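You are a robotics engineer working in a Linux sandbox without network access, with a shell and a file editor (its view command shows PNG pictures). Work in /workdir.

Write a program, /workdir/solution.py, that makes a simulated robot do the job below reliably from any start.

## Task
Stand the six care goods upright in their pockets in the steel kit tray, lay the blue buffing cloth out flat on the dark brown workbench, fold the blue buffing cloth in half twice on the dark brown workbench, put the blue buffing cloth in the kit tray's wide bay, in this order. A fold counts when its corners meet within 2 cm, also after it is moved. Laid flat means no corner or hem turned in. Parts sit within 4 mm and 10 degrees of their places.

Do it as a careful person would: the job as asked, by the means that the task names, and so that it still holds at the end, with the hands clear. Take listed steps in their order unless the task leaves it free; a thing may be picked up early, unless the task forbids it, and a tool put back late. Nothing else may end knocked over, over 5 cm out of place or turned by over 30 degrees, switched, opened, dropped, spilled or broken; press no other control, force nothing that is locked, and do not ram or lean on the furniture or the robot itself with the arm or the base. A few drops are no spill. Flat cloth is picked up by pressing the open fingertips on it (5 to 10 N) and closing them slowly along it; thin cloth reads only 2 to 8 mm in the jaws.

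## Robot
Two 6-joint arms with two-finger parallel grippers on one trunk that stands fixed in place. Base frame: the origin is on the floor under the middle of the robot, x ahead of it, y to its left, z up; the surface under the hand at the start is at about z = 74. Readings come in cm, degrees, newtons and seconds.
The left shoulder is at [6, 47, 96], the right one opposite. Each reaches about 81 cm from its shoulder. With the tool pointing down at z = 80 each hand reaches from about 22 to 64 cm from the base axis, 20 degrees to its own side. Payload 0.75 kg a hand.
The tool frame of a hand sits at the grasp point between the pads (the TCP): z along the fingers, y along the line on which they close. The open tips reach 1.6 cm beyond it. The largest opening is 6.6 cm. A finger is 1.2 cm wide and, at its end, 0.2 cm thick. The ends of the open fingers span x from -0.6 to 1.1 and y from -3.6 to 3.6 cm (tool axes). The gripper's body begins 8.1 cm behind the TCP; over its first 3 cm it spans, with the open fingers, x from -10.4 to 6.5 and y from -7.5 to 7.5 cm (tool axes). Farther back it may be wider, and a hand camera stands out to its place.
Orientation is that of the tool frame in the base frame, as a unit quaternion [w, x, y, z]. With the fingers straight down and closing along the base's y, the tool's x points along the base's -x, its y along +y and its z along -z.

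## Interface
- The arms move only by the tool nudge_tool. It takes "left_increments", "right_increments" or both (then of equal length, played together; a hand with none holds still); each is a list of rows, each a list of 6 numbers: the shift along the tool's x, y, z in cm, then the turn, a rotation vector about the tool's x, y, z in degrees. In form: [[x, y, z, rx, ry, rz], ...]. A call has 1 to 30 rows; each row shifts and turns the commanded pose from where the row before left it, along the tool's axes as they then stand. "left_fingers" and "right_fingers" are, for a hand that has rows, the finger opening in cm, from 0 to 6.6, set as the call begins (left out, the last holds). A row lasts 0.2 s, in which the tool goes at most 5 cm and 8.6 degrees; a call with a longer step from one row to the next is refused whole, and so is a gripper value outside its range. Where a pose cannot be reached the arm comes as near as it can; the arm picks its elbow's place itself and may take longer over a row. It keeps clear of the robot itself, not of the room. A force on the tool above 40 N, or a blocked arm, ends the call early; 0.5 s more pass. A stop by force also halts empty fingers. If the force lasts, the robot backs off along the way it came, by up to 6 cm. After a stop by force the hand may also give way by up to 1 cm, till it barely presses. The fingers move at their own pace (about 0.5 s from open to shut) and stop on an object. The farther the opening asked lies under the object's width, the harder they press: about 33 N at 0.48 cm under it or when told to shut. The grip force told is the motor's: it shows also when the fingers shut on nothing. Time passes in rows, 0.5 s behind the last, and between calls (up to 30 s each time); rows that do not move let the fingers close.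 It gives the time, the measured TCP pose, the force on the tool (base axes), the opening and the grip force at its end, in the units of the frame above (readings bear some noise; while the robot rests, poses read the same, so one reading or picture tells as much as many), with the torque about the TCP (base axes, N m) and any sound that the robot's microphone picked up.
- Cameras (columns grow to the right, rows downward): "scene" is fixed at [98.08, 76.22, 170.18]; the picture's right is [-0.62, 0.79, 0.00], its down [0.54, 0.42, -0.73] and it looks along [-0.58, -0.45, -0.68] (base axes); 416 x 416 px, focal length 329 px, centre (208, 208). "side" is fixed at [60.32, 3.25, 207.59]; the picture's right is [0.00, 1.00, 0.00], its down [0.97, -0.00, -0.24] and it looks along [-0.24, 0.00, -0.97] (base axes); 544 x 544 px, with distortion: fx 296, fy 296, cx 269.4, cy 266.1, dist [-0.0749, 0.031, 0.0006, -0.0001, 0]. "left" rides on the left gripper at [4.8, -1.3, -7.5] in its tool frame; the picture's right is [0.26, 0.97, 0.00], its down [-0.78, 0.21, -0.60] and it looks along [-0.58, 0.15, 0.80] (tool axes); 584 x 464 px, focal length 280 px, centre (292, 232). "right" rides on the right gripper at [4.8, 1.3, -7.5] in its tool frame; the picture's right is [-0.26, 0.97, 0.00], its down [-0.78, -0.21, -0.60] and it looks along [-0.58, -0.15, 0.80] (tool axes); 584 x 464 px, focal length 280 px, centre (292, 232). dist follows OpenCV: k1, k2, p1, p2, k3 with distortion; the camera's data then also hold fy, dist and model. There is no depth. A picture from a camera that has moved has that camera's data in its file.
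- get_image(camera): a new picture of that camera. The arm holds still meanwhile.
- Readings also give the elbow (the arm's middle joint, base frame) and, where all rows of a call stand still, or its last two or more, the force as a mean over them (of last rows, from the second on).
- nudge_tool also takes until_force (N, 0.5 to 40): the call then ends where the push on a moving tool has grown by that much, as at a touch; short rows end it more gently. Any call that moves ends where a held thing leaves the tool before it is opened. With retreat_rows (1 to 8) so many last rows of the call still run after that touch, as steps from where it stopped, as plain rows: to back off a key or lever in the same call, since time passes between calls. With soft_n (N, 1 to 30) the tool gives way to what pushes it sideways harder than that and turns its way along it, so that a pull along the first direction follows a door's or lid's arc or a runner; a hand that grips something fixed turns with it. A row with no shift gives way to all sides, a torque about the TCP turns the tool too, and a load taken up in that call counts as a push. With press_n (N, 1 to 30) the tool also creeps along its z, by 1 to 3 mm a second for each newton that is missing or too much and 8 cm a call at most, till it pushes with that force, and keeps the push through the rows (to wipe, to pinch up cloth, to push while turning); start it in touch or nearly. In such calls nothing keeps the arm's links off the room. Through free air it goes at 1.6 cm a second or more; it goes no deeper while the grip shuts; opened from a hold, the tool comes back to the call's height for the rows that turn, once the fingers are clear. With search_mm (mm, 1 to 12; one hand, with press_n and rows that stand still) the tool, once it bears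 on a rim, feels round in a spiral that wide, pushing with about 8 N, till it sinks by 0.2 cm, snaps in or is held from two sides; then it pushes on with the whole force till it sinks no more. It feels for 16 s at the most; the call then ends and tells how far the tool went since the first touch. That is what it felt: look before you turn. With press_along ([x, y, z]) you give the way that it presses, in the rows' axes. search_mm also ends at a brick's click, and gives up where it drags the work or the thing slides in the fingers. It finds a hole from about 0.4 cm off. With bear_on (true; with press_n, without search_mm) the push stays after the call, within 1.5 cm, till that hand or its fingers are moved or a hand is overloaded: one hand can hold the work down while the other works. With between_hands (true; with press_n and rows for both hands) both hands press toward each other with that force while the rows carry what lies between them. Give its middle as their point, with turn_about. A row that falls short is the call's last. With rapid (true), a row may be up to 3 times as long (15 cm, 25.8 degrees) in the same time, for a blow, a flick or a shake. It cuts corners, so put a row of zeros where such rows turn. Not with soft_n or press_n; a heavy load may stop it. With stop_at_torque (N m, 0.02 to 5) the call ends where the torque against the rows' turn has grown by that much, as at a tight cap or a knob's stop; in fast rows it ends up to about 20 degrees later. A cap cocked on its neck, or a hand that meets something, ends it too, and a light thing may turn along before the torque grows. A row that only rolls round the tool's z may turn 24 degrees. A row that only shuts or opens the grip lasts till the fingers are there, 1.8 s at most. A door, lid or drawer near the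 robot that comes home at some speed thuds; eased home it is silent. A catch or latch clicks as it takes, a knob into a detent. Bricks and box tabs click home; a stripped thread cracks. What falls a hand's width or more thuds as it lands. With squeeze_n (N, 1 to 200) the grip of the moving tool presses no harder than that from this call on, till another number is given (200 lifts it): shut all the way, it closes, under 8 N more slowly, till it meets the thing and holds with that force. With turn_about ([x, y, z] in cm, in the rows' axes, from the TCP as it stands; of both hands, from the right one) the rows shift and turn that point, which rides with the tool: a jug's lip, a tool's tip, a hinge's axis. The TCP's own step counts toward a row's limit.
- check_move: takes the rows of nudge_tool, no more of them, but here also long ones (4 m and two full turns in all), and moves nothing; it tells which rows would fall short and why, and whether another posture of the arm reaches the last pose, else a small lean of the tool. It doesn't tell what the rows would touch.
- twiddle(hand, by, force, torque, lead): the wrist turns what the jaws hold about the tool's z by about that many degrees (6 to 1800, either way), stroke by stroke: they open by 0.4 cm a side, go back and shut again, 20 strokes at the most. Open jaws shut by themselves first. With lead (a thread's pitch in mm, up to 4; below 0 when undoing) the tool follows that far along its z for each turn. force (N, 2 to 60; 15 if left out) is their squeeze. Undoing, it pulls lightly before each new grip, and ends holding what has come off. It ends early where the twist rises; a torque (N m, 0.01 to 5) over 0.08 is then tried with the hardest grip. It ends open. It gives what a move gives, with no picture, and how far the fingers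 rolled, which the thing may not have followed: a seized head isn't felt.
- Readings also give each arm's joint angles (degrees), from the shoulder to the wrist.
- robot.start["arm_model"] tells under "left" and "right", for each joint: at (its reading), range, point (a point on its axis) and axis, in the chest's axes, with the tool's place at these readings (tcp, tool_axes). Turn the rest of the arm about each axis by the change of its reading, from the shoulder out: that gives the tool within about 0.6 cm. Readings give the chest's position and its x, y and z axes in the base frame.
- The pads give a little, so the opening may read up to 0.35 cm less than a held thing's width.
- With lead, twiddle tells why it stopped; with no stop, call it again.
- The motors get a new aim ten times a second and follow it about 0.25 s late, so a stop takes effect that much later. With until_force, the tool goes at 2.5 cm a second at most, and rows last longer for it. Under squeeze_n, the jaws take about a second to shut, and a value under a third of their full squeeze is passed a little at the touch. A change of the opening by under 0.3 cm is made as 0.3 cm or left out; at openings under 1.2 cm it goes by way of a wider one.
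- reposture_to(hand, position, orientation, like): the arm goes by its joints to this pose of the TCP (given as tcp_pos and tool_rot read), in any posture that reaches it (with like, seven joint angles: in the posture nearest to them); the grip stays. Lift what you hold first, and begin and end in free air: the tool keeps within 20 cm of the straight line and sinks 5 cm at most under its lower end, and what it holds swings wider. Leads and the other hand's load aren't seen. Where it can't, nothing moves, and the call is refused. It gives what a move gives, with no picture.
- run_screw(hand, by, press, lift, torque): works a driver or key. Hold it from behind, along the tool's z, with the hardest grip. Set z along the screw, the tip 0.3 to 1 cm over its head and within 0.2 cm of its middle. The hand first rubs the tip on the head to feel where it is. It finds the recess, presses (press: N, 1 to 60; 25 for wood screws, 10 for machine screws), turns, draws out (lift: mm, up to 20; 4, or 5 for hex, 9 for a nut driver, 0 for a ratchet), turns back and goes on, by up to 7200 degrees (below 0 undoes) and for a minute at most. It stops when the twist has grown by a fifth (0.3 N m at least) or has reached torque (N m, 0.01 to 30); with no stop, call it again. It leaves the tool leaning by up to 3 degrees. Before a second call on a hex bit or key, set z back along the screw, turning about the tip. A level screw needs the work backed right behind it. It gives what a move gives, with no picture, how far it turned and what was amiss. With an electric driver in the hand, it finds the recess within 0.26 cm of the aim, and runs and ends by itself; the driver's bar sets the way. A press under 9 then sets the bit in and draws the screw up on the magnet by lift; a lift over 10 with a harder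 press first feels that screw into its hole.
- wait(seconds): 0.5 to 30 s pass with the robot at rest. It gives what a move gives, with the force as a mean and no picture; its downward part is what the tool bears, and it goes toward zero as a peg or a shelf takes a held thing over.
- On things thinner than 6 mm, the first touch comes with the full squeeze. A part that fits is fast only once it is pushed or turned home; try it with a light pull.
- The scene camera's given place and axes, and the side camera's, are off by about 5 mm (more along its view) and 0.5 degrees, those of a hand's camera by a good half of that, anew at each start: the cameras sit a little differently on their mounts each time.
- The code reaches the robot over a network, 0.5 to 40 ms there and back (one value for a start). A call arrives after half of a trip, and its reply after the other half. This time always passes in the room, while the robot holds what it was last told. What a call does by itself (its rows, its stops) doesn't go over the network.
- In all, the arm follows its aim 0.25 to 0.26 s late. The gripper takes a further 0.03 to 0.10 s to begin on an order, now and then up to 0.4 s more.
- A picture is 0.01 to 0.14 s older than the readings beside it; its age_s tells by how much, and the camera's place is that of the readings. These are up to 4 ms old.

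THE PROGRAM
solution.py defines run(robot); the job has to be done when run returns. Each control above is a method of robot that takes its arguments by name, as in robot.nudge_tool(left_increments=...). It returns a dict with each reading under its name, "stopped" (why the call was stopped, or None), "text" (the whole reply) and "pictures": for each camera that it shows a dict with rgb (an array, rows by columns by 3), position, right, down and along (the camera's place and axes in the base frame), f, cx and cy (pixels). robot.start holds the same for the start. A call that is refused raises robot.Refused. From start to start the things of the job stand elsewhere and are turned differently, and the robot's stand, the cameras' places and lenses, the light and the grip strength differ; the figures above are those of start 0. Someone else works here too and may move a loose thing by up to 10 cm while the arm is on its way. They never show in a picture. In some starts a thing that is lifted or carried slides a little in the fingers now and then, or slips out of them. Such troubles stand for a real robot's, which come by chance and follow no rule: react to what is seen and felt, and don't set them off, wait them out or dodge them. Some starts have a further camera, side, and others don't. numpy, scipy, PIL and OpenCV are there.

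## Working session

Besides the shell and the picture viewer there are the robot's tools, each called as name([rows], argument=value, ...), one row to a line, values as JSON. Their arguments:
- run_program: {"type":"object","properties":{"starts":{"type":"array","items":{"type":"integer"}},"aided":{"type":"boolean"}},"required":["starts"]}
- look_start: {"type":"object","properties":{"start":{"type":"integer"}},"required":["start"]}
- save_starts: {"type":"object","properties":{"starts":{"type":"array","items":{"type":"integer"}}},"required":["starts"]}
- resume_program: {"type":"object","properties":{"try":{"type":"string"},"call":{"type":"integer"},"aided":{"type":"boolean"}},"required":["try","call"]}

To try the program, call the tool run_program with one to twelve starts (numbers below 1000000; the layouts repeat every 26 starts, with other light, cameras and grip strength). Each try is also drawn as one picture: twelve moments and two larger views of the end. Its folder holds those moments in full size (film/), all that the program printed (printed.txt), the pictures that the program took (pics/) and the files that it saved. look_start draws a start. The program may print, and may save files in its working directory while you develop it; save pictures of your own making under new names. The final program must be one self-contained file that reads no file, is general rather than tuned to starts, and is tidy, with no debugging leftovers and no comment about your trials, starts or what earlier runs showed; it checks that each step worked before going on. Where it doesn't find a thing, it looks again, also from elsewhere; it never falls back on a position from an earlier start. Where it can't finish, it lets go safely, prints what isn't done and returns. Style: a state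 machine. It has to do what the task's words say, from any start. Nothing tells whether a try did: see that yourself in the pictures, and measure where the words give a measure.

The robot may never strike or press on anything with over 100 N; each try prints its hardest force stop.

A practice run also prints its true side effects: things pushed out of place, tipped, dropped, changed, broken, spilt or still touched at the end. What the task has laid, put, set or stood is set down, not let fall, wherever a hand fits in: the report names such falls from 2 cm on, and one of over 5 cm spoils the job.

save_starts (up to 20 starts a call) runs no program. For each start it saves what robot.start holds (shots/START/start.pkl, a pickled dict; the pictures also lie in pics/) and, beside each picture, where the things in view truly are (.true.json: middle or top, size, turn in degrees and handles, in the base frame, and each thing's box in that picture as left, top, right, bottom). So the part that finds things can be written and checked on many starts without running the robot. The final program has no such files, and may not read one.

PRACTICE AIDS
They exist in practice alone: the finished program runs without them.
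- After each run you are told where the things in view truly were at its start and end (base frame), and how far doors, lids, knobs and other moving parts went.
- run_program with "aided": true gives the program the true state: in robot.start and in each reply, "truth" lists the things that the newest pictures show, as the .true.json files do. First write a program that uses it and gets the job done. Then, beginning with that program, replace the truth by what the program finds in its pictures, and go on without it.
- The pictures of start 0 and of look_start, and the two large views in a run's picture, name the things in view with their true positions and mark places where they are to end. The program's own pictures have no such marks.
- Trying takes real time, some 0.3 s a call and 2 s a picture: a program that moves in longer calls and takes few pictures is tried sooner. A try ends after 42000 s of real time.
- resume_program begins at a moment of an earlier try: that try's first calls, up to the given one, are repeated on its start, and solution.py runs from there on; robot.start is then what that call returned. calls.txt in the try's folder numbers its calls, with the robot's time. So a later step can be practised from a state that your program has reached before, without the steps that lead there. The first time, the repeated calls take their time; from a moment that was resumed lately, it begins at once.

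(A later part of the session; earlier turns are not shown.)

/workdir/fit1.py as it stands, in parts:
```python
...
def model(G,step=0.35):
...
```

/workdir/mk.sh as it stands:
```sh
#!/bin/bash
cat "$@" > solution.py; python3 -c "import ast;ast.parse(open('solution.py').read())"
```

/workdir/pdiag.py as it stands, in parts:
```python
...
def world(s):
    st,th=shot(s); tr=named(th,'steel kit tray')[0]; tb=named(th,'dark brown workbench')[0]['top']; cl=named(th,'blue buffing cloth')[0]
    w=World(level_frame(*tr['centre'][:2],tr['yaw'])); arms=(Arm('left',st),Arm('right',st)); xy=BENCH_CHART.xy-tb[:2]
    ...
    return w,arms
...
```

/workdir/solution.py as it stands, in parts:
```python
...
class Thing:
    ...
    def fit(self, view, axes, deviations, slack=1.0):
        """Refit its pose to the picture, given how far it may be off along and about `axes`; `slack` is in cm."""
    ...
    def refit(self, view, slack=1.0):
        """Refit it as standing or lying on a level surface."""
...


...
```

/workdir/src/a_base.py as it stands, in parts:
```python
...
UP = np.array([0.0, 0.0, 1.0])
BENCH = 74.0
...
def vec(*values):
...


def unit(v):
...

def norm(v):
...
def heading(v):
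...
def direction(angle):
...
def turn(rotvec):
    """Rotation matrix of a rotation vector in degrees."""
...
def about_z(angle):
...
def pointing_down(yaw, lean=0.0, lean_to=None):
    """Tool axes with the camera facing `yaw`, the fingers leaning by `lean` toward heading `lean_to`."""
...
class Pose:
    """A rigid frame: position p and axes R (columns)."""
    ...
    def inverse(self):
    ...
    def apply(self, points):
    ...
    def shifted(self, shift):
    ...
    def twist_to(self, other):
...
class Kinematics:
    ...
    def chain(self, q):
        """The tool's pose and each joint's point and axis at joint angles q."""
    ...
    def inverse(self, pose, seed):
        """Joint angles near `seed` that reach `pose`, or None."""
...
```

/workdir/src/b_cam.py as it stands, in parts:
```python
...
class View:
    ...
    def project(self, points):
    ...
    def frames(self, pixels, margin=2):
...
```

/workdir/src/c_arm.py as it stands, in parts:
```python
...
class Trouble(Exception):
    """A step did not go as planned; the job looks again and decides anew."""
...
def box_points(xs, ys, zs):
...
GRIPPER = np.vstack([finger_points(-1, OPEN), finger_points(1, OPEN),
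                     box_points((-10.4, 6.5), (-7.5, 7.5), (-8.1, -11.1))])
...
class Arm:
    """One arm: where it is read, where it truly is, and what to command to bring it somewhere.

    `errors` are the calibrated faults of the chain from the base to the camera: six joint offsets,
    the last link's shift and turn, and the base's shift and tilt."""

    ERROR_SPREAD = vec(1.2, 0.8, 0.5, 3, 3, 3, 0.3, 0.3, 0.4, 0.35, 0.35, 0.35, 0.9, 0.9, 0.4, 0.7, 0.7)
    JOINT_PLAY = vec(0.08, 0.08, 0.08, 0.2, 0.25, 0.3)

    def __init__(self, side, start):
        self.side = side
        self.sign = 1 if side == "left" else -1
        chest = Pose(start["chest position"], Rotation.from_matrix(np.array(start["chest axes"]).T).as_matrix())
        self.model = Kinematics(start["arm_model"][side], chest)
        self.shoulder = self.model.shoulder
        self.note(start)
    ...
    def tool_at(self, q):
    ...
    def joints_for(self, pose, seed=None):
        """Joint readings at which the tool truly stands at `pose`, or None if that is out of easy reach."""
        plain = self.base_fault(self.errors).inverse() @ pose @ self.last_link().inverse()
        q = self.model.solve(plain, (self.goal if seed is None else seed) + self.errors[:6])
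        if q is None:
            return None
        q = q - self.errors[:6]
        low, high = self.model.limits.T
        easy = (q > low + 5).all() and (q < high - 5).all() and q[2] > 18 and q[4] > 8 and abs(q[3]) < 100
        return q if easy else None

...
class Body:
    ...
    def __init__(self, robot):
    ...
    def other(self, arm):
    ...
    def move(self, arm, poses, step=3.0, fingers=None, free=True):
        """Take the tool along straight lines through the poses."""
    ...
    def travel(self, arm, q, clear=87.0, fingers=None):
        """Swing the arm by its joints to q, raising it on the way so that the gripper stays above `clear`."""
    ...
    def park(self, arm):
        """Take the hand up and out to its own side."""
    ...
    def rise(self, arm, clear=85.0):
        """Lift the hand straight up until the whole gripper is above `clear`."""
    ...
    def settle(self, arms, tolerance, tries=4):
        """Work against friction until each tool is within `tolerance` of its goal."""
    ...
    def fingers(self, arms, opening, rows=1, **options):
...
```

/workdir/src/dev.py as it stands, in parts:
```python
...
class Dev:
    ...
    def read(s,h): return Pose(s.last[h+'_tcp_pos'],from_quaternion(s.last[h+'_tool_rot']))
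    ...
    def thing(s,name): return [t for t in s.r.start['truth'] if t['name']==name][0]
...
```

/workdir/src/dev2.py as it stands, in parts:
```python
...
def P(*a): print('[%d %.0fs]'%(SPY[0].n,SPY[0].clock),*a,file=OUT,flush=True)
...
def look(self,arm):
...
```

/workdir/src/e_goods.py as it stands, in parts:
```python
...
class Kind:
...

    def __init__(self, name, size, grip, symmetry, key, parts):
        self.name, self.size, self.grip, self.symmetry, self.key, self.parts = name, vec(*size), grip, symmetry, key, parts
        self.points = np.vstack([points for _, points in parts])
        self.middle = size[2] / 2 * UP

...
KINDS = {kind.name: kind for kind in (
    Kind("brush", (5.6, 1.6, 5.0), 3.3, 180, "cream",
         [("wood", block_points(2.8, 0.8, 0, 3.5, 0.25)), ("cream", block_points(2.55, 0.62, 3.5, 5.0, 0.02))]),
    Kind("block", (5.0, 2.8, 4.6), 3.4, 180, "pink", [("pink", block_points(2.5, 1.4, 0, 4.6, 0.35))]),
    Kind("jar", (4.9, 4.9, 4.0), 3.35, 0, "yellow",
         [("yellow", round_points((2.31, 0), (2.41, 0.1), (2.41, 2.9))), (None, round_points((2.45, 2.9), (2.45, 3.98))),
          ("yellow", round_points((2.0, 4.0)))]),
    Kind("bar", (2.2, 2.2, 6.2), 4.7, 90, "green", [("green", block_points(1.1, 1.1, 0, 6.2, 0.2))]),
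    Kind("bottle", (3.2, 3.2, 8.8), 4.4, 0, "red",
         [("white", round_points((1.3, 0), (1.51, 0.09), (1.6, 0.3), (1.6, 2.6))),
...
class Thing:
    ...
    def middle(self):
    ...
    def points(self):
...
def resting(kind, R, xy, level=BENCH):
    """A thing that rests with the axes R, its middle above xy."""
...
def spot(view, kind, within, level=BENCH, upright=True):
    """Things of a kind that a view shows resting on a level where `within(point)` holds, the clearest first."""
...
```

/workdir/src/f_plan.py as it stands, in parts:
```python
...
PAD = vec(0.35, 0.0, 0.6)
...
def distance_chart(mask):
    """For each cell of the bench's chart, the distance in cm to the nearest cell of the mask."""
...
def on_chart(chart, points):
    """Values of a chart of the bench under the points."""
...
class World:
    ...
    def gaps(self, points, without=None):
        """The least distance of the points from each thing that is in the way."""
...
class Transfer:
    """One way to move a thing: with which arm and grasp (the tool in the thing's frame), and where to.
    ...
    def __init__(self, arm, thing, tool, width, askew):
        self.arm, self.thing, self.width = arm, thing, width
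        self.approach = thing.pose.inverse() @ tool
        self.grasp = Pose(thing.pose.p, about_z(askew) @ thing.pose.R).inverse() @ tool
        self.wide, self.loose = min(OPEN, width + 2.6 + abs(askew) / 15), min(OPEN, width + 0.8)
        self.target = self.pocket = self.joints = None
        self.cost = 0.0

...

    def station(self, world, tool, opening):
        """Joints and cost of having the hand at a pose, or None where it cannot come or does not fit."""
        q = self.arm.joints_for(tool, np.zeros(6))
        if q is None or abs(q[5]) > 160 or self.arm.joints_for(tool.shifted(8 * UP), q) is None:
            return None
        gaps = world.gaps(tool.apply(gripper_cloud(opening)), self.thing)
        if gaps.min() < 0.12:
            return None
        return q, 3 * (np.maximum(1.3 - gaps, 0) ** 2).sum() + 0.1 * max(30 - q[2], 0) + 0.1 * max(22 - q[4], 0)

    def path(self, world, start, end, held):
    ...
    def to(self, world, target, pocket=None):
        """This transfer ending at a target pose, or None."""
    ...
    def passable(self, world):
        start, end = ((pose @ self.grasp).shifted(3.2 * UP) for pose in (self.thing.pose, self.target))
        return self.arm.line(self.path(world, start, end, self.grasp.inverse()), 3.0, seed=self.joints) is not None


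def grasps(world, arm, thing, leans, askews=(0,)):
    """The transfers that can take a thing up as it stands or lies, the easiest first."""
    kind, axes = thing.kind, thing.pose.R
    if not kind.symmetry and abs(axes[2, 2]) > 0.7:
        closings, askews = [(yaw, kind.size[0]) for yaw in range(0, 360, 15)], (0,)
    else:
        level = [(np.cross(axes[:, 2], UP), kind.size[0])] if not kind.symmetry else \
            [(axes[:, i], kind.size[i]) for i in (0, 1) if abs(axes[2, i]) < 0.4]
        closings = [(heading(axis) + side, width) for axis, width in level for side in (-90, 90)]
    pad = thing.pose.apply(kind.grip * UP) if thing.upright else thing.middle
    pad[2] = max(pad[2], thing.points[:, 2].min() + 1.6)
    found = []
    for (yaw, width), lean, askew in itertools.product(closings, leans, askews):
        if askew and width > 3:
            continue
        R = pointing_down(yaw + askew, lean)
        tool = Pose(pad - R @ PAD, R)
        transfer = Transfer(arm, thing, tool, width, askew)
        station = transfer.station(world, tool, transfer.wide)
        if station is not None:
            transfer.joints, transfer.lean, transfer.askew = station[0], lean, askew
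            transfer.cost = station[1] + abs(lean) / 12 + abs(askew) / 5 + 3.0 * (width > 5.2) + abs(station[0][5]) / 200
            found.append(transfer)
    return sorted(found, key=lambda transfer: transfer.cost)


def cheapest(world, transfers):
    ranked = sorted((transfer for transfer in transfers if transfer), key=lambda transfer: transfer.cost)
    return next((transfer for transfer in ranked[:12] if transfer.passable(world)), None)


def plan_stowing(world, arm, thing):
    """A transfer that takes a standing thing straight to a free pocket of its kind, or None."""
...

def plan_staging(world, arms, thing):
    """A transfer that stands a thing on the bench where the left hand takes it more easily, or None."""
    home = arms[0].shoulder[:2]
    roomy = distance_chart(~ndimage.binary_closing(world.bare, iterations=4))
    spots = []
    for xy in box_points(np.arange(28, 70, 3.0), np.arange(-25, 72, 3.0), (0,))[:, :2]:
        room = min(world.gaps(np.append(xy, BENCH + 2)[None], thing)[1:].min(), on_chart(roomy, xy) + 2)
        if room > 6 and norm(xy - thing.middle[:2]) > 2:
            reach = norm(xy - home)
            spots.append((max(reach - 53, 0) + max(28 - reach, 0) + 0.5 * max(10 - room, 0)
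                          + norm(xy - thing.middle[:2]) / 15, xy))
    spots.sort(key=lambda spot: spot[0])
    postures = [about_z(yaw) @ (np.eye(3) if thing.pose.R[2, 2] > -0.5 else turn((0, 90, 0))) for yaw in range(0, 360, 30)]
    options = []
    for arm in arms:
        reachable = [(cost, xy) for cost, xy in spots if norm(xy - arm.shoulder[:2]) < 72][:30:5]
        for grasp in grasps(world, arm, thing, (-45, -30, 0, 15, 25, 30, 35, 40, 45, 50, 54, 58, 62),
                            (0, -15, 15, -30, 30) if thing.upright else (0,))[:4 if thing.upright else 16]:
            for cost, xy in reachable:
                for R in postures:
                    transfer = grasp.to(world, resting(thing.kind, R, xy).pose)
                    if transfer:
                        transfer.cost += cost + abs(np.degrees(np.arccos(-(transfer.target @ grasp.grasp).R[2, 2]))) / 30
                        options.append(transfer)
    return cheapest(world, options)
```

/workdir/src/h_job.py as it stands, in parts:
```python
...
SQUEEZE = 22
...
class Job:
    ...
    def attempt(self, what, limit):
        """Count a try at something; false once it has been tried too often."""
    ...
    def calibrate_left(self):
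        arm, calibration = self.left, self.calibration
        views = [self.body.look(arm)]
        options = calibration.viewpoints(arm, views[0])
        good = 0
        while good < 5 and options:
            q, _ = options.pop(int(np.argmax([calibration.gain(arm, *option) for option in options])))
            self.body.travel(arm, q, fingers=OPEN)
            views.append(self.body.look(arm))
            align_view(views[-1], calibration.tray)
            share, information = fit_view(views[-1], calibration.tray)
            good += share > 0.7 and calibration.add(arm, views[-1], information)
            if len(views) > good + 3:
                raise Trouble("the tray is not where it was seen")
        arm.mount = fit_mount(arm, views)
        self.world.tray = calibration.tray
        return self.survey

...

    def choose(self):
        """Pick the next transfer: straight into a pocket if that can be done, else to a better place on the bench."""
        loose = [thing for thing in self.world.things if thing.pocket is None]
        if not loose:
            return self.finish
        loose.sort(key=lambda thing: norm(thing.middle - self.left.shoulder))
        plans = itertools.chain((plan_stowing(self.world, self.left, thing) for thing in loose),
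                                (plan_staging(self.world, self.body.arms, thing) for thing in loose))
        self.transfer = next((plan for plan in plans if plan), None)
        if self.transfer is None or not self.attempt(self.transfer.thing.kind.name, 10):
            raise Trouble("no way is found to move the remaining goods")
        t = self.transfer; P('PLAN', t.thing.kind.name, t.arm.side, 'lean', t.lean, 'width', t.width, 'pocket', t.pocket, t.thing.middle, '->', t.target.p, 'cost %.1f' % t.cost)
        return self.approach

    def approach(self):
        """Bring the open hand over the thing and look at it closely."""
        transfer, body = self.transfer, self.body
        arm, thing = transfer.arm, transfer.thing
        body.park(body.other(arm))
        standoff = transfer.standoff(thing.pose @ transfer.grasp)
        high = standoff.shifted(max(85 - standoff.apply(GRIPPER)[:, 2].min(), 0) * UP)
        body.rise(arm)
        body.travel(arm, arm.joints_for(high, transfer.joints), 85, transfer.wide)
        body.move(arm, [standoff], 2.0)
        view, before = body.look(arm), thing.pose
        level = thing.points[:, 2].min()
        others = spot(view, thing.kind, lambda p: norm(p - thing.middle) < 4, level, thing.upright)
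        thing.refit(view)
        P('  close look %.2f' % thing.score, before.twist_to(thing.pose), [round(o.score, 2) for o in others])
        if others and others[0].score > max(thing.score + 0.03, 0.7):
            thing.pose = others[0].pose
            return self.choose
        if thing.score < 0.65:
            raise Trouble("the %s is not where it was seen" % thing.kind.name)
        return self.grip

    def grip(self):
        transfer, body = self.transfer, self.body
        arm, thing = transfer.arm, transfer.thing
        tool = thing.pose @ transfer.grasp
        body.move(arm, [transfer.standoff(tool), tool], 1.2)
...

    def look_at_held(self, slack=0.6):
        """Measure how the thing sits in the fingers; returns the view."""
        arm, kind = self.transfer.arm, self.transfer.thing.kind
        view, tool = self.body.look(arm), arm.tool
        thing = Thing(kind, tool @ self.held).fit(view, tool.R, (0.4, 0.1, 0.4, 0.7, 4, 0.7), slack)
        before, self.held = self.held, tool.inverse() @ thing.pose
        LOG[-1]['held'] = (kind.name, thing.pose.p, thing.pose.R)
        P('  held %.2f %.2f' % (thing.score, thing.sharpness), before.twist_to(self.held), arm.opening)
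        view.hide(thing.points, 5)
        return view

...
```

```bash
cd /workdir && python3 - <<'E'
import re
s=open('src/c_arm.py').read()
s=s.replace("""        low, high = self.model.limits.T
        easy = (q > low + 5).all() and (q < high - 5).all() and q[2] > 18 and q[4] > 8 and abs(q[3]) < 100
""","""        low, high = self.model.limits.T + np.outer((1, -1), self.JOINT_MARGIN)
        easy = (q > low).all() and (q < high).all() and q[2] > 18 and q[4] > 8 and abs(q[3]) < 110
""")
s=s.replace("""    JOINT_PLAY =""","""    JOINT_MARGIN = vec(5, 0.7, 5, 5, 5, 5)
    JOINT_PLAY =""")
open('src/c_arm.py','w').write(s)

s=open('src/f_plan.py').read()
a=s.index('def grasps('); b=s.index('def cheapest(')
s=s[:a]+'''def grasps(world, arm, thing, leans, askews=(0,), stretched=False):
    """The transfers that can take a thing up as it stands or lies, the easiest first.

    A `stretched` arm takes it with the fingertips, high up and at its near end."""
    kind, axes = thing.kind, thing.pose.R
    if not kind.symmetry and abs(axes[2, 2]) > 0.7:
        outward = heading(thing.middle - arm.shoulder)
        closings, askews = [(outward + yaw, kind.size[0]) for yaw in range(0, 360, 15)], (0,)
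    else:
        level = [(np.cross(axes[:, 2], UP), kind.size[0])] if not kind.symmetry else \\
            [(axes[:, i], kind.size[i]) for i in (0, 1) if abs(axes[2, i]) < 0.4]
        closings = [(heading(axis) + side, width) for axis, width in level for side in (-90, 90)]
    found = []
    for (yaw, width), lean, askew in itertools.product(closings, leans, askews):
        if askew and width > 3:
            continue
        pad = thing.pose.apply(kind.grip * UP) if thing.upright else thing.middle
        pad[2] = max(pad[2], thing.points[:, 2].min() + 1.6)
        R = pointing_down(yaw + askew, lean)
        if stretched:
            length = np.abs(direction(yaw) @ axes) @ kind.size if kind.symmetry else 0.0
            pad += (kind.high_grip - kind.grip) * UP * thing.upright - max(length / 2 - 1.2, 0) * direction(yaw) - 0.35 * R[:, 2]
        tool = Pose(pad - R @ PAD, R)
        transfer = Transfer(arm, thing, tool, width, askew)
        station = transfer.station(world, tool, transfer.wide)
        if station is not None:
            transfer.joints, transfer.lean, transfer.askew = station[0], lean, askew
            transfer.cost = station[1] + abs(lean) / 12 + abs(askew) / 5 + 3.0 * (width > 5.2) + abs(station[0][5]) / 200
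            found.append(transfer)
    return sorted(found, key=lambda transfer: transfer.cost)


'''+s[b:]
s=s.replace("""        return q, 3 * (np.maximum(1.3 - gaps, 0) ** 2).sum() + 0.1 * max(30 - q[2], 0) + 0.1 * max(22 - q[4], 0)
""","""        strain = 0.1 * max(30 - q[2], 0) + 0.1 * max(22 - q[4], 0) + 0.5 * max(q[1] - 65, 0)
        return q, 3 * (np.maximum(1.3 - gaps, 0) ** 2).sum() + strain
""")
a=s.index('def plan_staging(')
s=s[:a]+'''def free_spots(world, thing, home):
    """Places on the bench with room for a thing, those that are handiest from `home` first."""
    roomy = distance_chart(~ndimage.binary_closing(world.bare, iterations=4))
    spots = []
    for xy in box_points(np.arange(28, 78, 2.0), np.arange(-25, 72, 2.0), (0,))[:, :2]:
        reach, way = norm(xy - home), norm(xy - thing.middle[:2])
        if way < 2 or reach > max(norm(thing.middle[:2] - home) - 1.5, 56):
            continue
        room = min(world.gaps(np.append(xy, BENCH + 2)[None], thing)[1:].min(), on_chart(roomy, xy) + 2)
        if room > 6 or (way < 7 and world.gaps(np.append(xy, BENCH + 2)[None], thing)[1:].min() > 4.5):
            spots.append((max(reach - 53, 0) + max(28 - reach, 0) + 0.5 * max(10 - room, 0) + way / 15, xy))
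    return [xy for _, xy in sorted(spots, key=lambda spot: spot[0])]


def plan_staging(world, arms, thing, stretched=False):
    """A transfer that stands a thing on the bench where the left hand takes it more easily, or None."""
    options = [grasp for arm in arms
               for grasp in grasps(world, arm, thing, (-45, -30, 0, 15, 25, 30, 35, 40, 44, 48, 51, 54, 57, 60),
                                   (0, -15, 15, -30, 30) if thing.upright else (0,), stretched)[:6 if thing.upright else 16]]
    upended = np.eye(3) if thing.pose.R[2, 2] > -0.5 else turn((0, 90, 0))
    for xy in free_spots(world, thing, arms[0].shoulder[:2]) if options else ():
        transfers = [grasp.to(world, resting(thing.kind, about_z(yaw + heading(thing.pose.R[:, 0])) @ upended, xy).pose)
                     for grasp in options if norm(xy - grasp.arm.shoulder[:2]) < 76 for yaw in range(0, 360, 15)]
        transfer = cheapest(world, transfers)
        if transfer:
            return transfer
    return None


def plan_next(world, arms):
    """The next transfer: straight into a pocket if that can be done, else to a better place on the bench."""
    loose = sorted((thing for thing in world.things if thing.pocket is None),
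                   key=lambda thing: norm(thing.middle - arms[0].shoulder))
    plans = itertools.chain((plan_stowing(world, arms[0], thing) for thing in loose),
                            (plan_staging(world, arms, thing, stretched) for stretched in (False, True) for thing in loose))
    return next((plan for plan in plans if plan), None)
'''
open('src/f_plan.py','w').write(s)

s=open('src/e_goods.py').read()
s=s.replace("""    def __init__(self, name, size, grip, symmetry, key, parts):
        self.name, self.size, self.grip, self.symmetry, self.key, self.parts = name, vec(*size), grip, symmetry, key, parts
""","""    def __init__(self, name, size, grips, symmetry, key, parts):
        self.name, self.size, self.symmetry, self.key, self.parts = name, vec(*size), symmetry, key, parts
        self.grip, self.high_grip = grips
""")
for a,b in (("5.0), 3.3,","5.0), (3.3, 3.4),"),("4.6), 3.4,","4.6), (3.4, 3.8),"),("4.0), 3.35,","4.0), (3.35, 3.45),"),("6.2), 4.7,","6.2), (4.7, 5.3),"),("8.8), 4.4,","8.8), (4.4, 5.6),")):
    assert a in s; s=s.replace(a,b)
open('src/e_goods.py','w').write(s)
E
cat > plan_test.py <<'E'
from pdiag import *
import time
for s in map(int,sys.argv[1:]):
    w,arms=world(s); out=[];t0=time.time()
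    for it in range(16):
        loose=[t for t in w.things if t.pocket is None]
        if not loose: break
        p=plan_next(w,arms)
        if p is None: out.append('FAIL '+str([(t.kind.name,t.middle.round()) for t in loose])); break
        out.append(f"{p.thing.kind.name}{'' if p.pocket is not None else '*'+p.arm.side[0]}{p.lean}{'a%d'%p.askew if p.askew else ''}/{p.cost:.0f}"+('' if p.pocket is not None else '>%d'%norm((p.target.p-arms[0].shoulder)[:2]))); p.thing.pose,p.thing.pocket=p.target,p.pocket
    print(s,round(time.time()-t0),' '.join(out),flush=True)
E
(timeout 500 python3 plan_test.py 2 5 11 12 > /tmp/a & timeout 500 python3 plan_test.py 20 22 24 0 > /tmp/b; wait; cat /tmp/a /tmp/b)
```

```text
2 3 bar0/0 bar20/2 block*l35/3>52 block0/7 jar*l35/3>52 jar0/6 bottle*l51/6>38 bottle0/0 brush*r25/3>52 brush0/7
5 2 bar0/0 jar0/4 bar20/3 brush*l25/5>52 brush0/5 bottle*l40/3>51 bottle0/0 block*l48a-15/9>51 block0/6
11 3 bar0/1 bottle0/0 brush*r15/2>52 brush0/5 jar*l40/4>53 jar0/6 bar*r30/3>52 bar0/0 block*l57/11>52 block0/6
12 4 jar0/3 bar0/0 bottle10/1 block*l15/1>52 block0/6 bar*l44/4>52 bar0/1 brush*l51a-15/8>52 brush0/7
20 76 bottle0/0 brush0/5 bar*l40/4>52 bar0/0 jar*l30/3>52 jar0/6 bar*l35/3>52 bar0/0 FAIL [('block', array([74., 20., 76.]))]
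22 41 bar0/0 jar0/3 bar10/1 brush20/8 bottle*l44/4>52 bottle0/0 FAIL [('block', array([66., -3., 76.]))]
24 3 jar0/3 bar0/0 bar*l25/2>53 bar0/0 bottle*l48/5>53 bottle0/0 brush*r0/0>52 brush0/5 block*r15/2>52 block0/6
0 2 block0/3 bar0/0 bar10/2 brush*l40/8>52 brush0/7 bottle*l30/3>52 bottle0/0 jar*l35/3>40 jar0/6
```

```bash
cd /workdir && cat > t.py <<'E'
from pdiag import *
for s,ai in ((20,0),(22,1),(22,0)):
    w,arms=world(s); t=[t for t in w.things if t.kind.name=='block'][0]; w.things=[t]; arm=arms[ai]
    out=heading(t.middle-arm.shoulder); print(s,t.middle,norm((t.middle-arm.shoulder)[:2]),out,heading(t.pose.R[:,0]),arm.model.limits.T)
    for off in (0,10,20,30,40,50):
      row=[]
      for lean in (40,45,50,55,60,65,70):
        R=pointing_down(out+off,lean); best=None
        for r in np.arange(66,78,0.2):
            pad=arm.shoulder*(1,1,0)+r*direction(out)+(0,0,77.8); tool=Pose(pad-R@(PAD+(0,0,0.35)),R)
            q=arm.joints_for(tool,np.zeros(6))
            if q is not None and arm.joints_for(tool.shifted(8*UP),q) is not None: best=r
        row.append(best and round(best,1))
      print(off,row)
    gs=grasps(w,arm,t,(40,44,48,51,54,57,60),(0,-15,15,-30,30),True)
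    print([(g.lean,g.askew,g.width,g.joints[1:5].round().tolist(),round(g.cost,1)) for g in gs[:6]])
E
python3 t.py
```

```text
20 [74.5 19.5 76.3] 73.81951097101633 -21.863385124874394 26.999999999999993 [[-175. -104.    2. -175. -105. -175.]
 [ 175.   70.  178.  175.  126.  175.]]
0 [np.float64(72.4), np.float64(73.4), np.float64(74.4), np.float64(75.0), None, None, None]
10 [np.float64(72.2), np.float64(73.2), np.float64(74.0), np.float64(74.6), np.float64(75.0), np.float64(75.0), None]
20 [np.float64(71.4), np.float64(72.4), np.float64(73.2), np.float64(73.6), np.float64(73.8), np.float64(73.8), np.float64(73.6)]
30 [np.float64(70.2), np.float64(71.0), np.float64(71.6), np.float64(72.0), np.float64(72.2), np.float64(72.0), np.float64(71.6)]
40 [np.float64(68.8), np.float64(69.4), np.float64(69.8), np.float64(70.0), np.float64(70.0), np.float64(69.6), np.float64(69.2)]
50 [np.float64(66.8), np.float64(67.2), np.float64(67.4), np.float64(67.4), np.float64(67.2), np.float64(66.8), np.float64(66.2)]
[(54, -30, np.float64(2.8), [67.0, 46.0, -54.0, 25.0], np.float64(11.8)), (57, -30, np.float64(2.8), [67.0, 49.0, -66.0, 23.0], np.float64(11.9)), (51, -30, np.float64(2.8), [68.0, 43.0, -44.0, 28.0], np.float64(12.0)), (60, -30, np.float64(2.8), [66.0, 52.0, -78.0, 23.0], np.float64(12.1)), (48, -30, np.float64(2.8), [69.0, 38.0, -35.0, 32.0], np.float64(12.3))]
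22 [66.4 -3.2 76.3] 74.61796473999806 35.94483722720192 176.0 [[-175. -104.    2. -175. -105. -175.]
 [ 175.   70.  178.  175.  126.  175.]]
0 [np.float64(72.4), np.float64(73.4), np.float64(74.4), np.float64(75.0), None, None, None]
10 [np.float64(72.2), np.float64(73.2), np.float64(74.0), np.float64(74.6), np.float64(75.0), np.float64(75.0), None]
20 [np.float64(71.4), np.float64(72.4), np.float64(73.2), np.float64(73.6), np.float64(73.8), np.float64(73.8), np.float64(73.6)]
30 [np.float64(70.2), np.float64(71.0), np.float64(71.6), np.float64(72.0), np.float64(72.2), np.float64(72.0), np.float64(71.6)]
40 [np.float64(68.8), np.float64(69.4), np.float64(69.8), np.float64(70.0), np.float64(70.0), np.float64(69.6), np.float64(69.2)]
50 [np.float64(66.8), np.float64(67.2), np.float64(67.4), np.float64(67.4), np.float64(67.2), np.float64(66.8), np.float64(66.2)]
[(51, 30, np.float64(2.8), [67.0, 44.0, -30.0, 21.0], np.float64(11.6)), (54, 30, np.float64(2.8), [66.0, 48.0, -41.0, 17.0], np.float64(11.9)), (48, 30, np.float64(2.8), [69.0, 39.0, -23.0, 27.0], np.float64(12.0)), (57, 30, np.float64(2.8), [66.0, 51.0, -58.0, 14.0], np.float64(12.3)), (60, 30, np.float64(2.8), [66.0, 53.0, -80.0, 12.0], np.float64(12.7))]
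22 [66.4 -3.2 76.3] 78.52989246097667 -39.734555411647825 176.0 [[-175. -104.    2. -175. -105. -175.]
 [ 175.   70.  178.  175.  126.  175.]]
0 [np.float64(72.4), np.float64(73.4), np.float64(74.4), np.float64(75.0), None, None, None]
10 [np.float64(72.2), np.float64(73.2), np.float64(74.0), np.float64(74.6), np.float64(75.0), np.float64(75.0), None]
20 [np.float64(71.4), np.float64(72.4), np.float64(73.2), np.float64(73.6), np.float64(73.8), np.float64(73.8), np.float64(73.6)]
30 [np.float64(70.2), np.float64(71.0), np.float64(71.6), np.float64(72.0), np.float64(72.2), np.float64(72.0), np.float64(71.6)]
40 [np.float64(68.8), np.float64(69.4), np.float64(69.8), np.float64(70.0), np.float64(70.0), np.float64(69.6), np.float64(69.2)]
50 [np.float64(66.8), np.float64(67.2), np.float64(67.4), np.float64(67.4), np.float64(67.2), np.float64(66.8), np.float64(66.2)]
[]
```

```bash
cd /workdir && python3 - <<'E'
s=open('src/f_plan.py').read()
s=s.replace("""        start, end = ((pose @ self.grasp).shifted(3.2 * UP) for pose in (self.thing.pose, self.target))
""","""        start, end = (tool.shifted(3.2 * UP) for tool in (self.thing.pose @ self.approach, self.target @ self.grasp))
""")
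s=s.replace("""            length = np.abs(direction(yaw) @ axes) @ kind.size if kind.symmetry else 0.0
            pad += (kind.high_grip - kind.grip) * UP * thing.upright - max(length / 2 - 1.2, 0) * direction(yaw) - 0.35 * R[:, 2]
""","""            length = np.abs(direction(yaw) @ axes) @ kind.size if kind.symmetry else 0.0
            nearer = max(length / 2 - 1.0 - 0.3 * width * abs(np.tan(np.radians(askew))), 0)
            pad += (kind.high_grip - kind.grip) * UP * thing.upright - nearer * direction(yaw) - 0.35 * R[:, 2]
""")
s=s.replace("(0, -15, 15, -30, 30) if","(0, -15, 15, -28, 28, -38, 38) if")
open('src/f_plan.py','w').write(s)
E
(timeout 500 python3 plan_test.py 20 1 3 4 6 7 8 9 10 > /tmp/a & timeout 500 python3 plan_test.py 22 13 14 15 16 17 18 19 21 23 25 > /tmp/b; wait; cat /tmp/a /tmp/b)
```

```text
20 3 bottle0/0 brush0/5 bar*l40/4>52 bar0/0 jar*l30/3>52 jar0/6 bar*l35/3>52 bar0/0 block*l54a-38/15>52 block0/6
1 3 bottle0/0 brush0/5 bar10/1 bar*l35/5>52 bar0/0 jar*l30/3>52 jar0/6 block*l51/5>52 block0/6
3 2 bar0/0 brush0/5 bar0/0 block10/8 jar20/8 bottle*l30/3>52 bottle0/0
4 3 block10/4 brush10/11 bar20/2 bottle*l25/2>52 bottle0/0 bar*l30/3>49 bar0/1 jar*r30/3>53 jar0/6
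6 2 bar0/0 bottle0/0 brush0/5 jar20/8 block*l44/4>53 block0/6 bar*r35/3>52 bar0/1
7 1 bar0/0 bar0/0 bottle0/0 brush0/5 block10/8 jar20/10
8 2 bar0/1 bar0/0 jar0/6 bottle0/0 block*l15/2>53 block0/7 brush*l35/6>52 brush0/7
9 1 bottle0/0 block0/3 bar0/0 brush0/7 jar20/10 bar*l48/4>53 bar0/1
10 3 jar0/3 bottle0/0 bar0/1 block*l15/1>53 block0/7 bar*l25/2>52 bar0/1 brush*r15/4>52 brush0/7
22 2 bar0/0 jar0/3 bar10/1 brush20/8 bottle*l44/4>52 bottle0/0 block*r57a38/17>52 block0/6
13 2 bottle0/0 bar0/0 jar10/8 bar20/3 block*l30/3>52 block0/6 brush*r15/2>52 brush0/7
14 3 bottle0/0 bar0/0 bar20/2 brush20/11 block*l15/2>37 block0/6 jar*r25/2>52 jar0/6
15 2 bar0/0 bottle0/0 jar0/5 block10/7 bar20/3 brush*l40/4>52 brush0/7
16 4 block0/3 bottle0/0 brush*l30/3>52 brush0/7 bar*r25/2>52 bar0/0 bar*l54/6>53 bar0/1 jar*r15/1>52 jar0/6
17 2 jar0/3 bar0/0 bar0/0 bottle20/2 brush*l25/5>53 brush0/5 block*l25/2>43 block0/6
18 2 bottle0/0 brush0/6 bar10/1 bar20/3 block*l30/3>37 block0/6 jar*l25/2>52 jar0/6
19 2 block0/3 brush0/7 bar0/0 bar10/2 bottle*l25/2>51 bottle0/0 jar*l35/3>51 jar0/6
21 3 bottle0/0 bar0/0 bar10/1 brush*l15/4>54 brush0/5 jar*l30/3>52 jar0/6 block*l40/4>52 block0/6
23 1 brush0/5 block0/6 jar0/3 bar10/1 bottle20/3 bar*l25/2>52 bar0/1
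25 4 bottle0/0 bar0/1 block*l15/1>52 block0/8 bar*l35/3>51 bar0/1 jar*l30/3>51 jar0/6 brush*l44/5>40 brush0/7
```

```bash
cd /workdir && python3 - <<'E'
s=open('src/h_job.py').read()
a=s.index('    def choose(self):'); b=s.index('    def look_at_held(')
s=s[:a]+'''    def choose(self):
        if all(thing.pocket is not None for thing in self.world.things):
            return self.finish
        self.transfer = plan_next(self.world, self.body.arms)
        if self.transfer is None or not self.attempt(self.transfer.thing.kind.name, 10):
            raise Trouble("no way is found to move the remaining goods")
        t = self.transfer; P('PLAN', t.thing.kind.name, t.arm.side, 'lean', t.lean, 'askew', t.askew, 'width', t.width, 'pocket', t.pocket, t.thing.middle, '->', t.target.p, 'cost %.1f' % t.cost)
        return self.approach

    def approach(self):
        """Bring the open hand near the thing and look at it closely."""
        transfer, body = self.transfer, self.body
        arm, thing = transfer.arm, transfer.thing
        body.park(body.other(arm))
        body.rise(arm)
        body.travel(arm, transfer.viewpoint(self.blank), 85, transfer.wide)
        view, before = body.look(arm), thing.pose
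        level = thing.points[:, 2].min()
        others = spot(view, thing.kind, lambda p: norm(p - thing.middle) < 4, level, thing.upright)
        thing.refit(view)
        P('  close look %.2f' % thing.score, before.twist_to(thing.pose), [round(o.score, 2) for o in others])
        if others and others[0].score > max(thing.score + 0.03, 0.7):
            thing.pose = others[0].pose
            return self.choose
        if thing.score < 0.65:
            raise Trouble("the %s is not where it was seen" % thing.kind.name)
        if any(arm.joints_for(tool, transfer.joints) is None for tool in transfer.way_in()):
            return self.choose
        return self.grip

    def grip(self):
        transfer, body = self.transfer, self.body
        arm, thing = transfer.arm, transfer.thing
        high, standoff, tool = transfer.way_in()
        body.travel(arm, arm.joints_for(high, transfer.joints), 85)
        body.move(arm, [standoff], 2.0)
        body.settle([arm], 0.3)
        body.move(arm, [tool], 1.0)
        body.settle([arm], 0.2)
        before = thing.pose
        thing.fit(body.look(arm), np.eye(3), (1, 1, 0.2, 0.3, 0.3, 5 * bool(thing.kind.symmetry) + 0.1), 0.6)
        P('  at grasp %.2f %.2f' % (thing.score, thing.sharpness), before.twist_to(thing.pose), 'tool miss', arm.tool.twist_to(thing.pose @ transfer.approach))
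        if thing.score < 0.5:
            raise Trouble("the %s is not between the fingers" % thing.kind.name)
        tool = thing.pose @ transfer.approach
        if norm(arm.tool.p - tool.p) > 0.25 and arm.joints_for(tool) is not None:
            body.move(arm, [tool], 0.6, free=False)
            body.settle([arm], 0.15)
        body.fingers([arm], 0.0, squeeze_n=SQUEEZE)
        P('  gripped', arm.opening, arm.grip)
        if not transfer.width - 0.6 < arm.opening < transfer.width + 0.5 + abs(transfer.askew) / 20:
            raise Trouble("the fingers did not close on the %s" % thing.kind.name)
        self.held = transfer.grasp.inverse()
        body.move(arm, [arm.tool_at(arm.goal).shifted(3.0 * UP)], 1.0, free=False)
        self.look_at_held(1.0)
        return self.carry

'''+s[b:]
s=s.replace("""        views = [self.body.look(arm)]
""","""        self.blank = self.body.look(arm)
        views = [self.blank]
""")
open('src/h_job.py','w').write(s)
s=open('src/f_plan.py').read()
s=s.replace("""        self.arm, self.thing, self.width = arm, thing, width
""","""        self.arm, self.thing, self.width, self.askew = arm, thing, width, askew
""").replace("transfer.joints, transfer.lean, transfer.askew = station[0], lean, askew","transfer.joints, transfer.lean = station[0], lean")
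s=s.replace("""    def station(self""","""    def way_in(self):
        \"\"\"The tool high above the thing, just above it, and at the grasp.\"\"\"
        tool = self.thing.pose @ self.approach
        standoff = self.standoff(tool)
        return standoff.shifted(max(85 - standoff.apply(GRIPPER)[:, 2].min(), 0) * UP), standoff, tool

    def viewpoint(self, blank):
        \"\"\"Joints near the way in from which the hand's camera sees the whole thing.\"\"\"
        arm, view, high = self.arm, copy.copy(blank), self.way_in()[0]
        tools = [high]
        for distance, lean in itertools.product((23, 27, 32, 38), (0, 12, 24)):
            R = pointing_down(heading(self.thing.middle - arm.shoulder), lean)
            tools.append(Pose(self.thing.middle - R @ arm.mount.apply(distance * unit((0, -0.25, 1))), R))
        for tool in tools:
            q, view.pose = arm.joints_for(tool, self.joints), tool @ arm.mount
            if q is not None and tool.apply(GRIPPER)[:, 2].min() > 84.9 and view.frames(view.project(self.thing.points), 25).all():
                return q
        raise Trouble("the %s cannot be seen from nearby" % self.thing.kind.name)

    def station(self""")
open('src/f_plan.py','w').write(s)
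E
./mk.sh src/[a-h]_*.py src/dev2.py
```

```text
(no output)
```

run_program(starts=[7,0], aided=true)

```text
start 7: the program ran to its end; ended at 288 s after 273 calls; force stops 0; side effects: ck sponge is still touched; picture: runs/010_start7/film.png
truly, at the start (base frame, cm): steel kit tray middle [35.0, 27.9, 75.4], turned -92.0 degrees; polish bottle middle [57.7, 21.4, 78.4], turned -4.0 degrees; wax jar middle [65.7, 22.5, 76.0], turned -96.0 degrees; buffing bar middle [58.8, 30.7, 77.1], turned 55.0 degrees; buffing bar middle [58.3, 36.2, 77.1], turned 122.0 degrees; scouring block middle [53.2, 10.3, 76.3], turned 162.0 degrees; hand brush middle [45.3, 5.1, 76.5], turned 120.0 degrees; blue buffing cloth middle [41.9, -12.7, 76.6], its own corners [[42.3, -18.6, 74.1], [52.3, -20.7, 74.1], [43.9, -18.9, 76.9], [34.3, -8.2, 74.1]], 18% lying open; dark brown workbench top [55.0, -35.5, 74.0], turned -90.0 degrees; kit tray's wide bay top [34.9, 24.4, 74.4], turned -92.0 degrees
truly, at the end (base frame, cm): steel kit tray middle [35.1, 28.1, 75.4], turned -92.0 degrees; polish bottle middle [25.7, 38.0, 78.8], turned -13.0 degrees; wax jar middle [65.7, 22.5, 76.0], turned -96.0 degrees; buffing bar middle [36.5, 39.5, 77.5], turned -2.0 degrees; buffing bar middle [35.9, 31.9, 76.6], turned -92.0 degrees; scouring block middle [40.5, 37.1, 81.7], turned -92.0 degrees; hand brush middle [44.9, 37.3, 76.9], turned 89.0 degrees; blue buffing cloth middle [41.9, -12.7, 76.6], its own corners [[42.3, -18.6, 74.1], [52.3, -20.7, 74.1], [43.9, -18.9, 76.9], [34.3, -8.2, 74.1]], 18% lying open; dark brown workbench top [55.0, -35.5, 74.0], turned -90.0 degrees; kit tray's wide bay top [35.0, 24.6, 74.4], turned -92.0 degrees

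start 0: the program ran to its end; ended at 147 s after 119 calls; force stops 0; side effects: ck sponge is still touched; picture: runs/010_start0/film.png
truly, at the start (base frame, cm): steel kit tray middle [37.7, 28.3, 75.4], turned -89.0 degrees; polish bottle middle [71.0, 24.2, 78.4], turned 74.0 degrees; wax jar middle [64.0, 8.4, 76.0], turned -42.0 degrees; buffing bar middle [55.3, 13.3, 77.1], turned 36.0 degrees; buffing bar middle [54.8, 23.4, 77.1], turned -102.0 degrees; scouring block middle [55.6, 37.2, 76.3], turned 131.0 degrees; hand brush middle [70.7, 30.9, 76.5], turned 80.0 degrees; blue buffing cloth middle [49.4, -6.0, 76.5], its own corners [[50.0, -12.0, 74.1], [58.5, -14.7, 74.1], [51.9, -13.3, 77.6], [42.6, 1.6, 74.1]], 17% lying open; dark brown workbench top [60.0, -30.5, 74.0], turned -90.0 degrees; kit tray's wide bay top [37.8, 24.8, 74.4], turned -89.0 degrees
truly, at the end (base frame, cm): steel kit tray middle [37.4, 28.3, 75.4], turned -88.0 degrees; polish bottle middle [71.0, 24.2, 78.4], turned 74.0 degrees; wax jar middle [64.0, 8.4, 76.0], turned -42.0 degrees; buffing bar middle [55.3, 13.3, 77.1], turned 36.0 degrees; buffing bar middle [54.8, 23.4, 77.1], turned -102.0 degrees; scouring block middle [42.8, 37.9, 79.7], turned 87.0 degrees; hand brush middle [70.7, 30.9, 76.5], turned 80.0 degrees; blue buffing cloth middle [49.4, -6.0, 76.5], its own corners [[50.0, -12.0, 74.1], [58.5, -14.7, 74.1], [51.9, -13.3, 77.6], [42.6, 1.6, 74.1]], 17% lying open; dark brown workbench top [60.0, -30.5, 74.0], turned -90.0 degrees; kit tray's wide bay top [37.5, 24.8, 74.4], turned -88.0 degrees
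```

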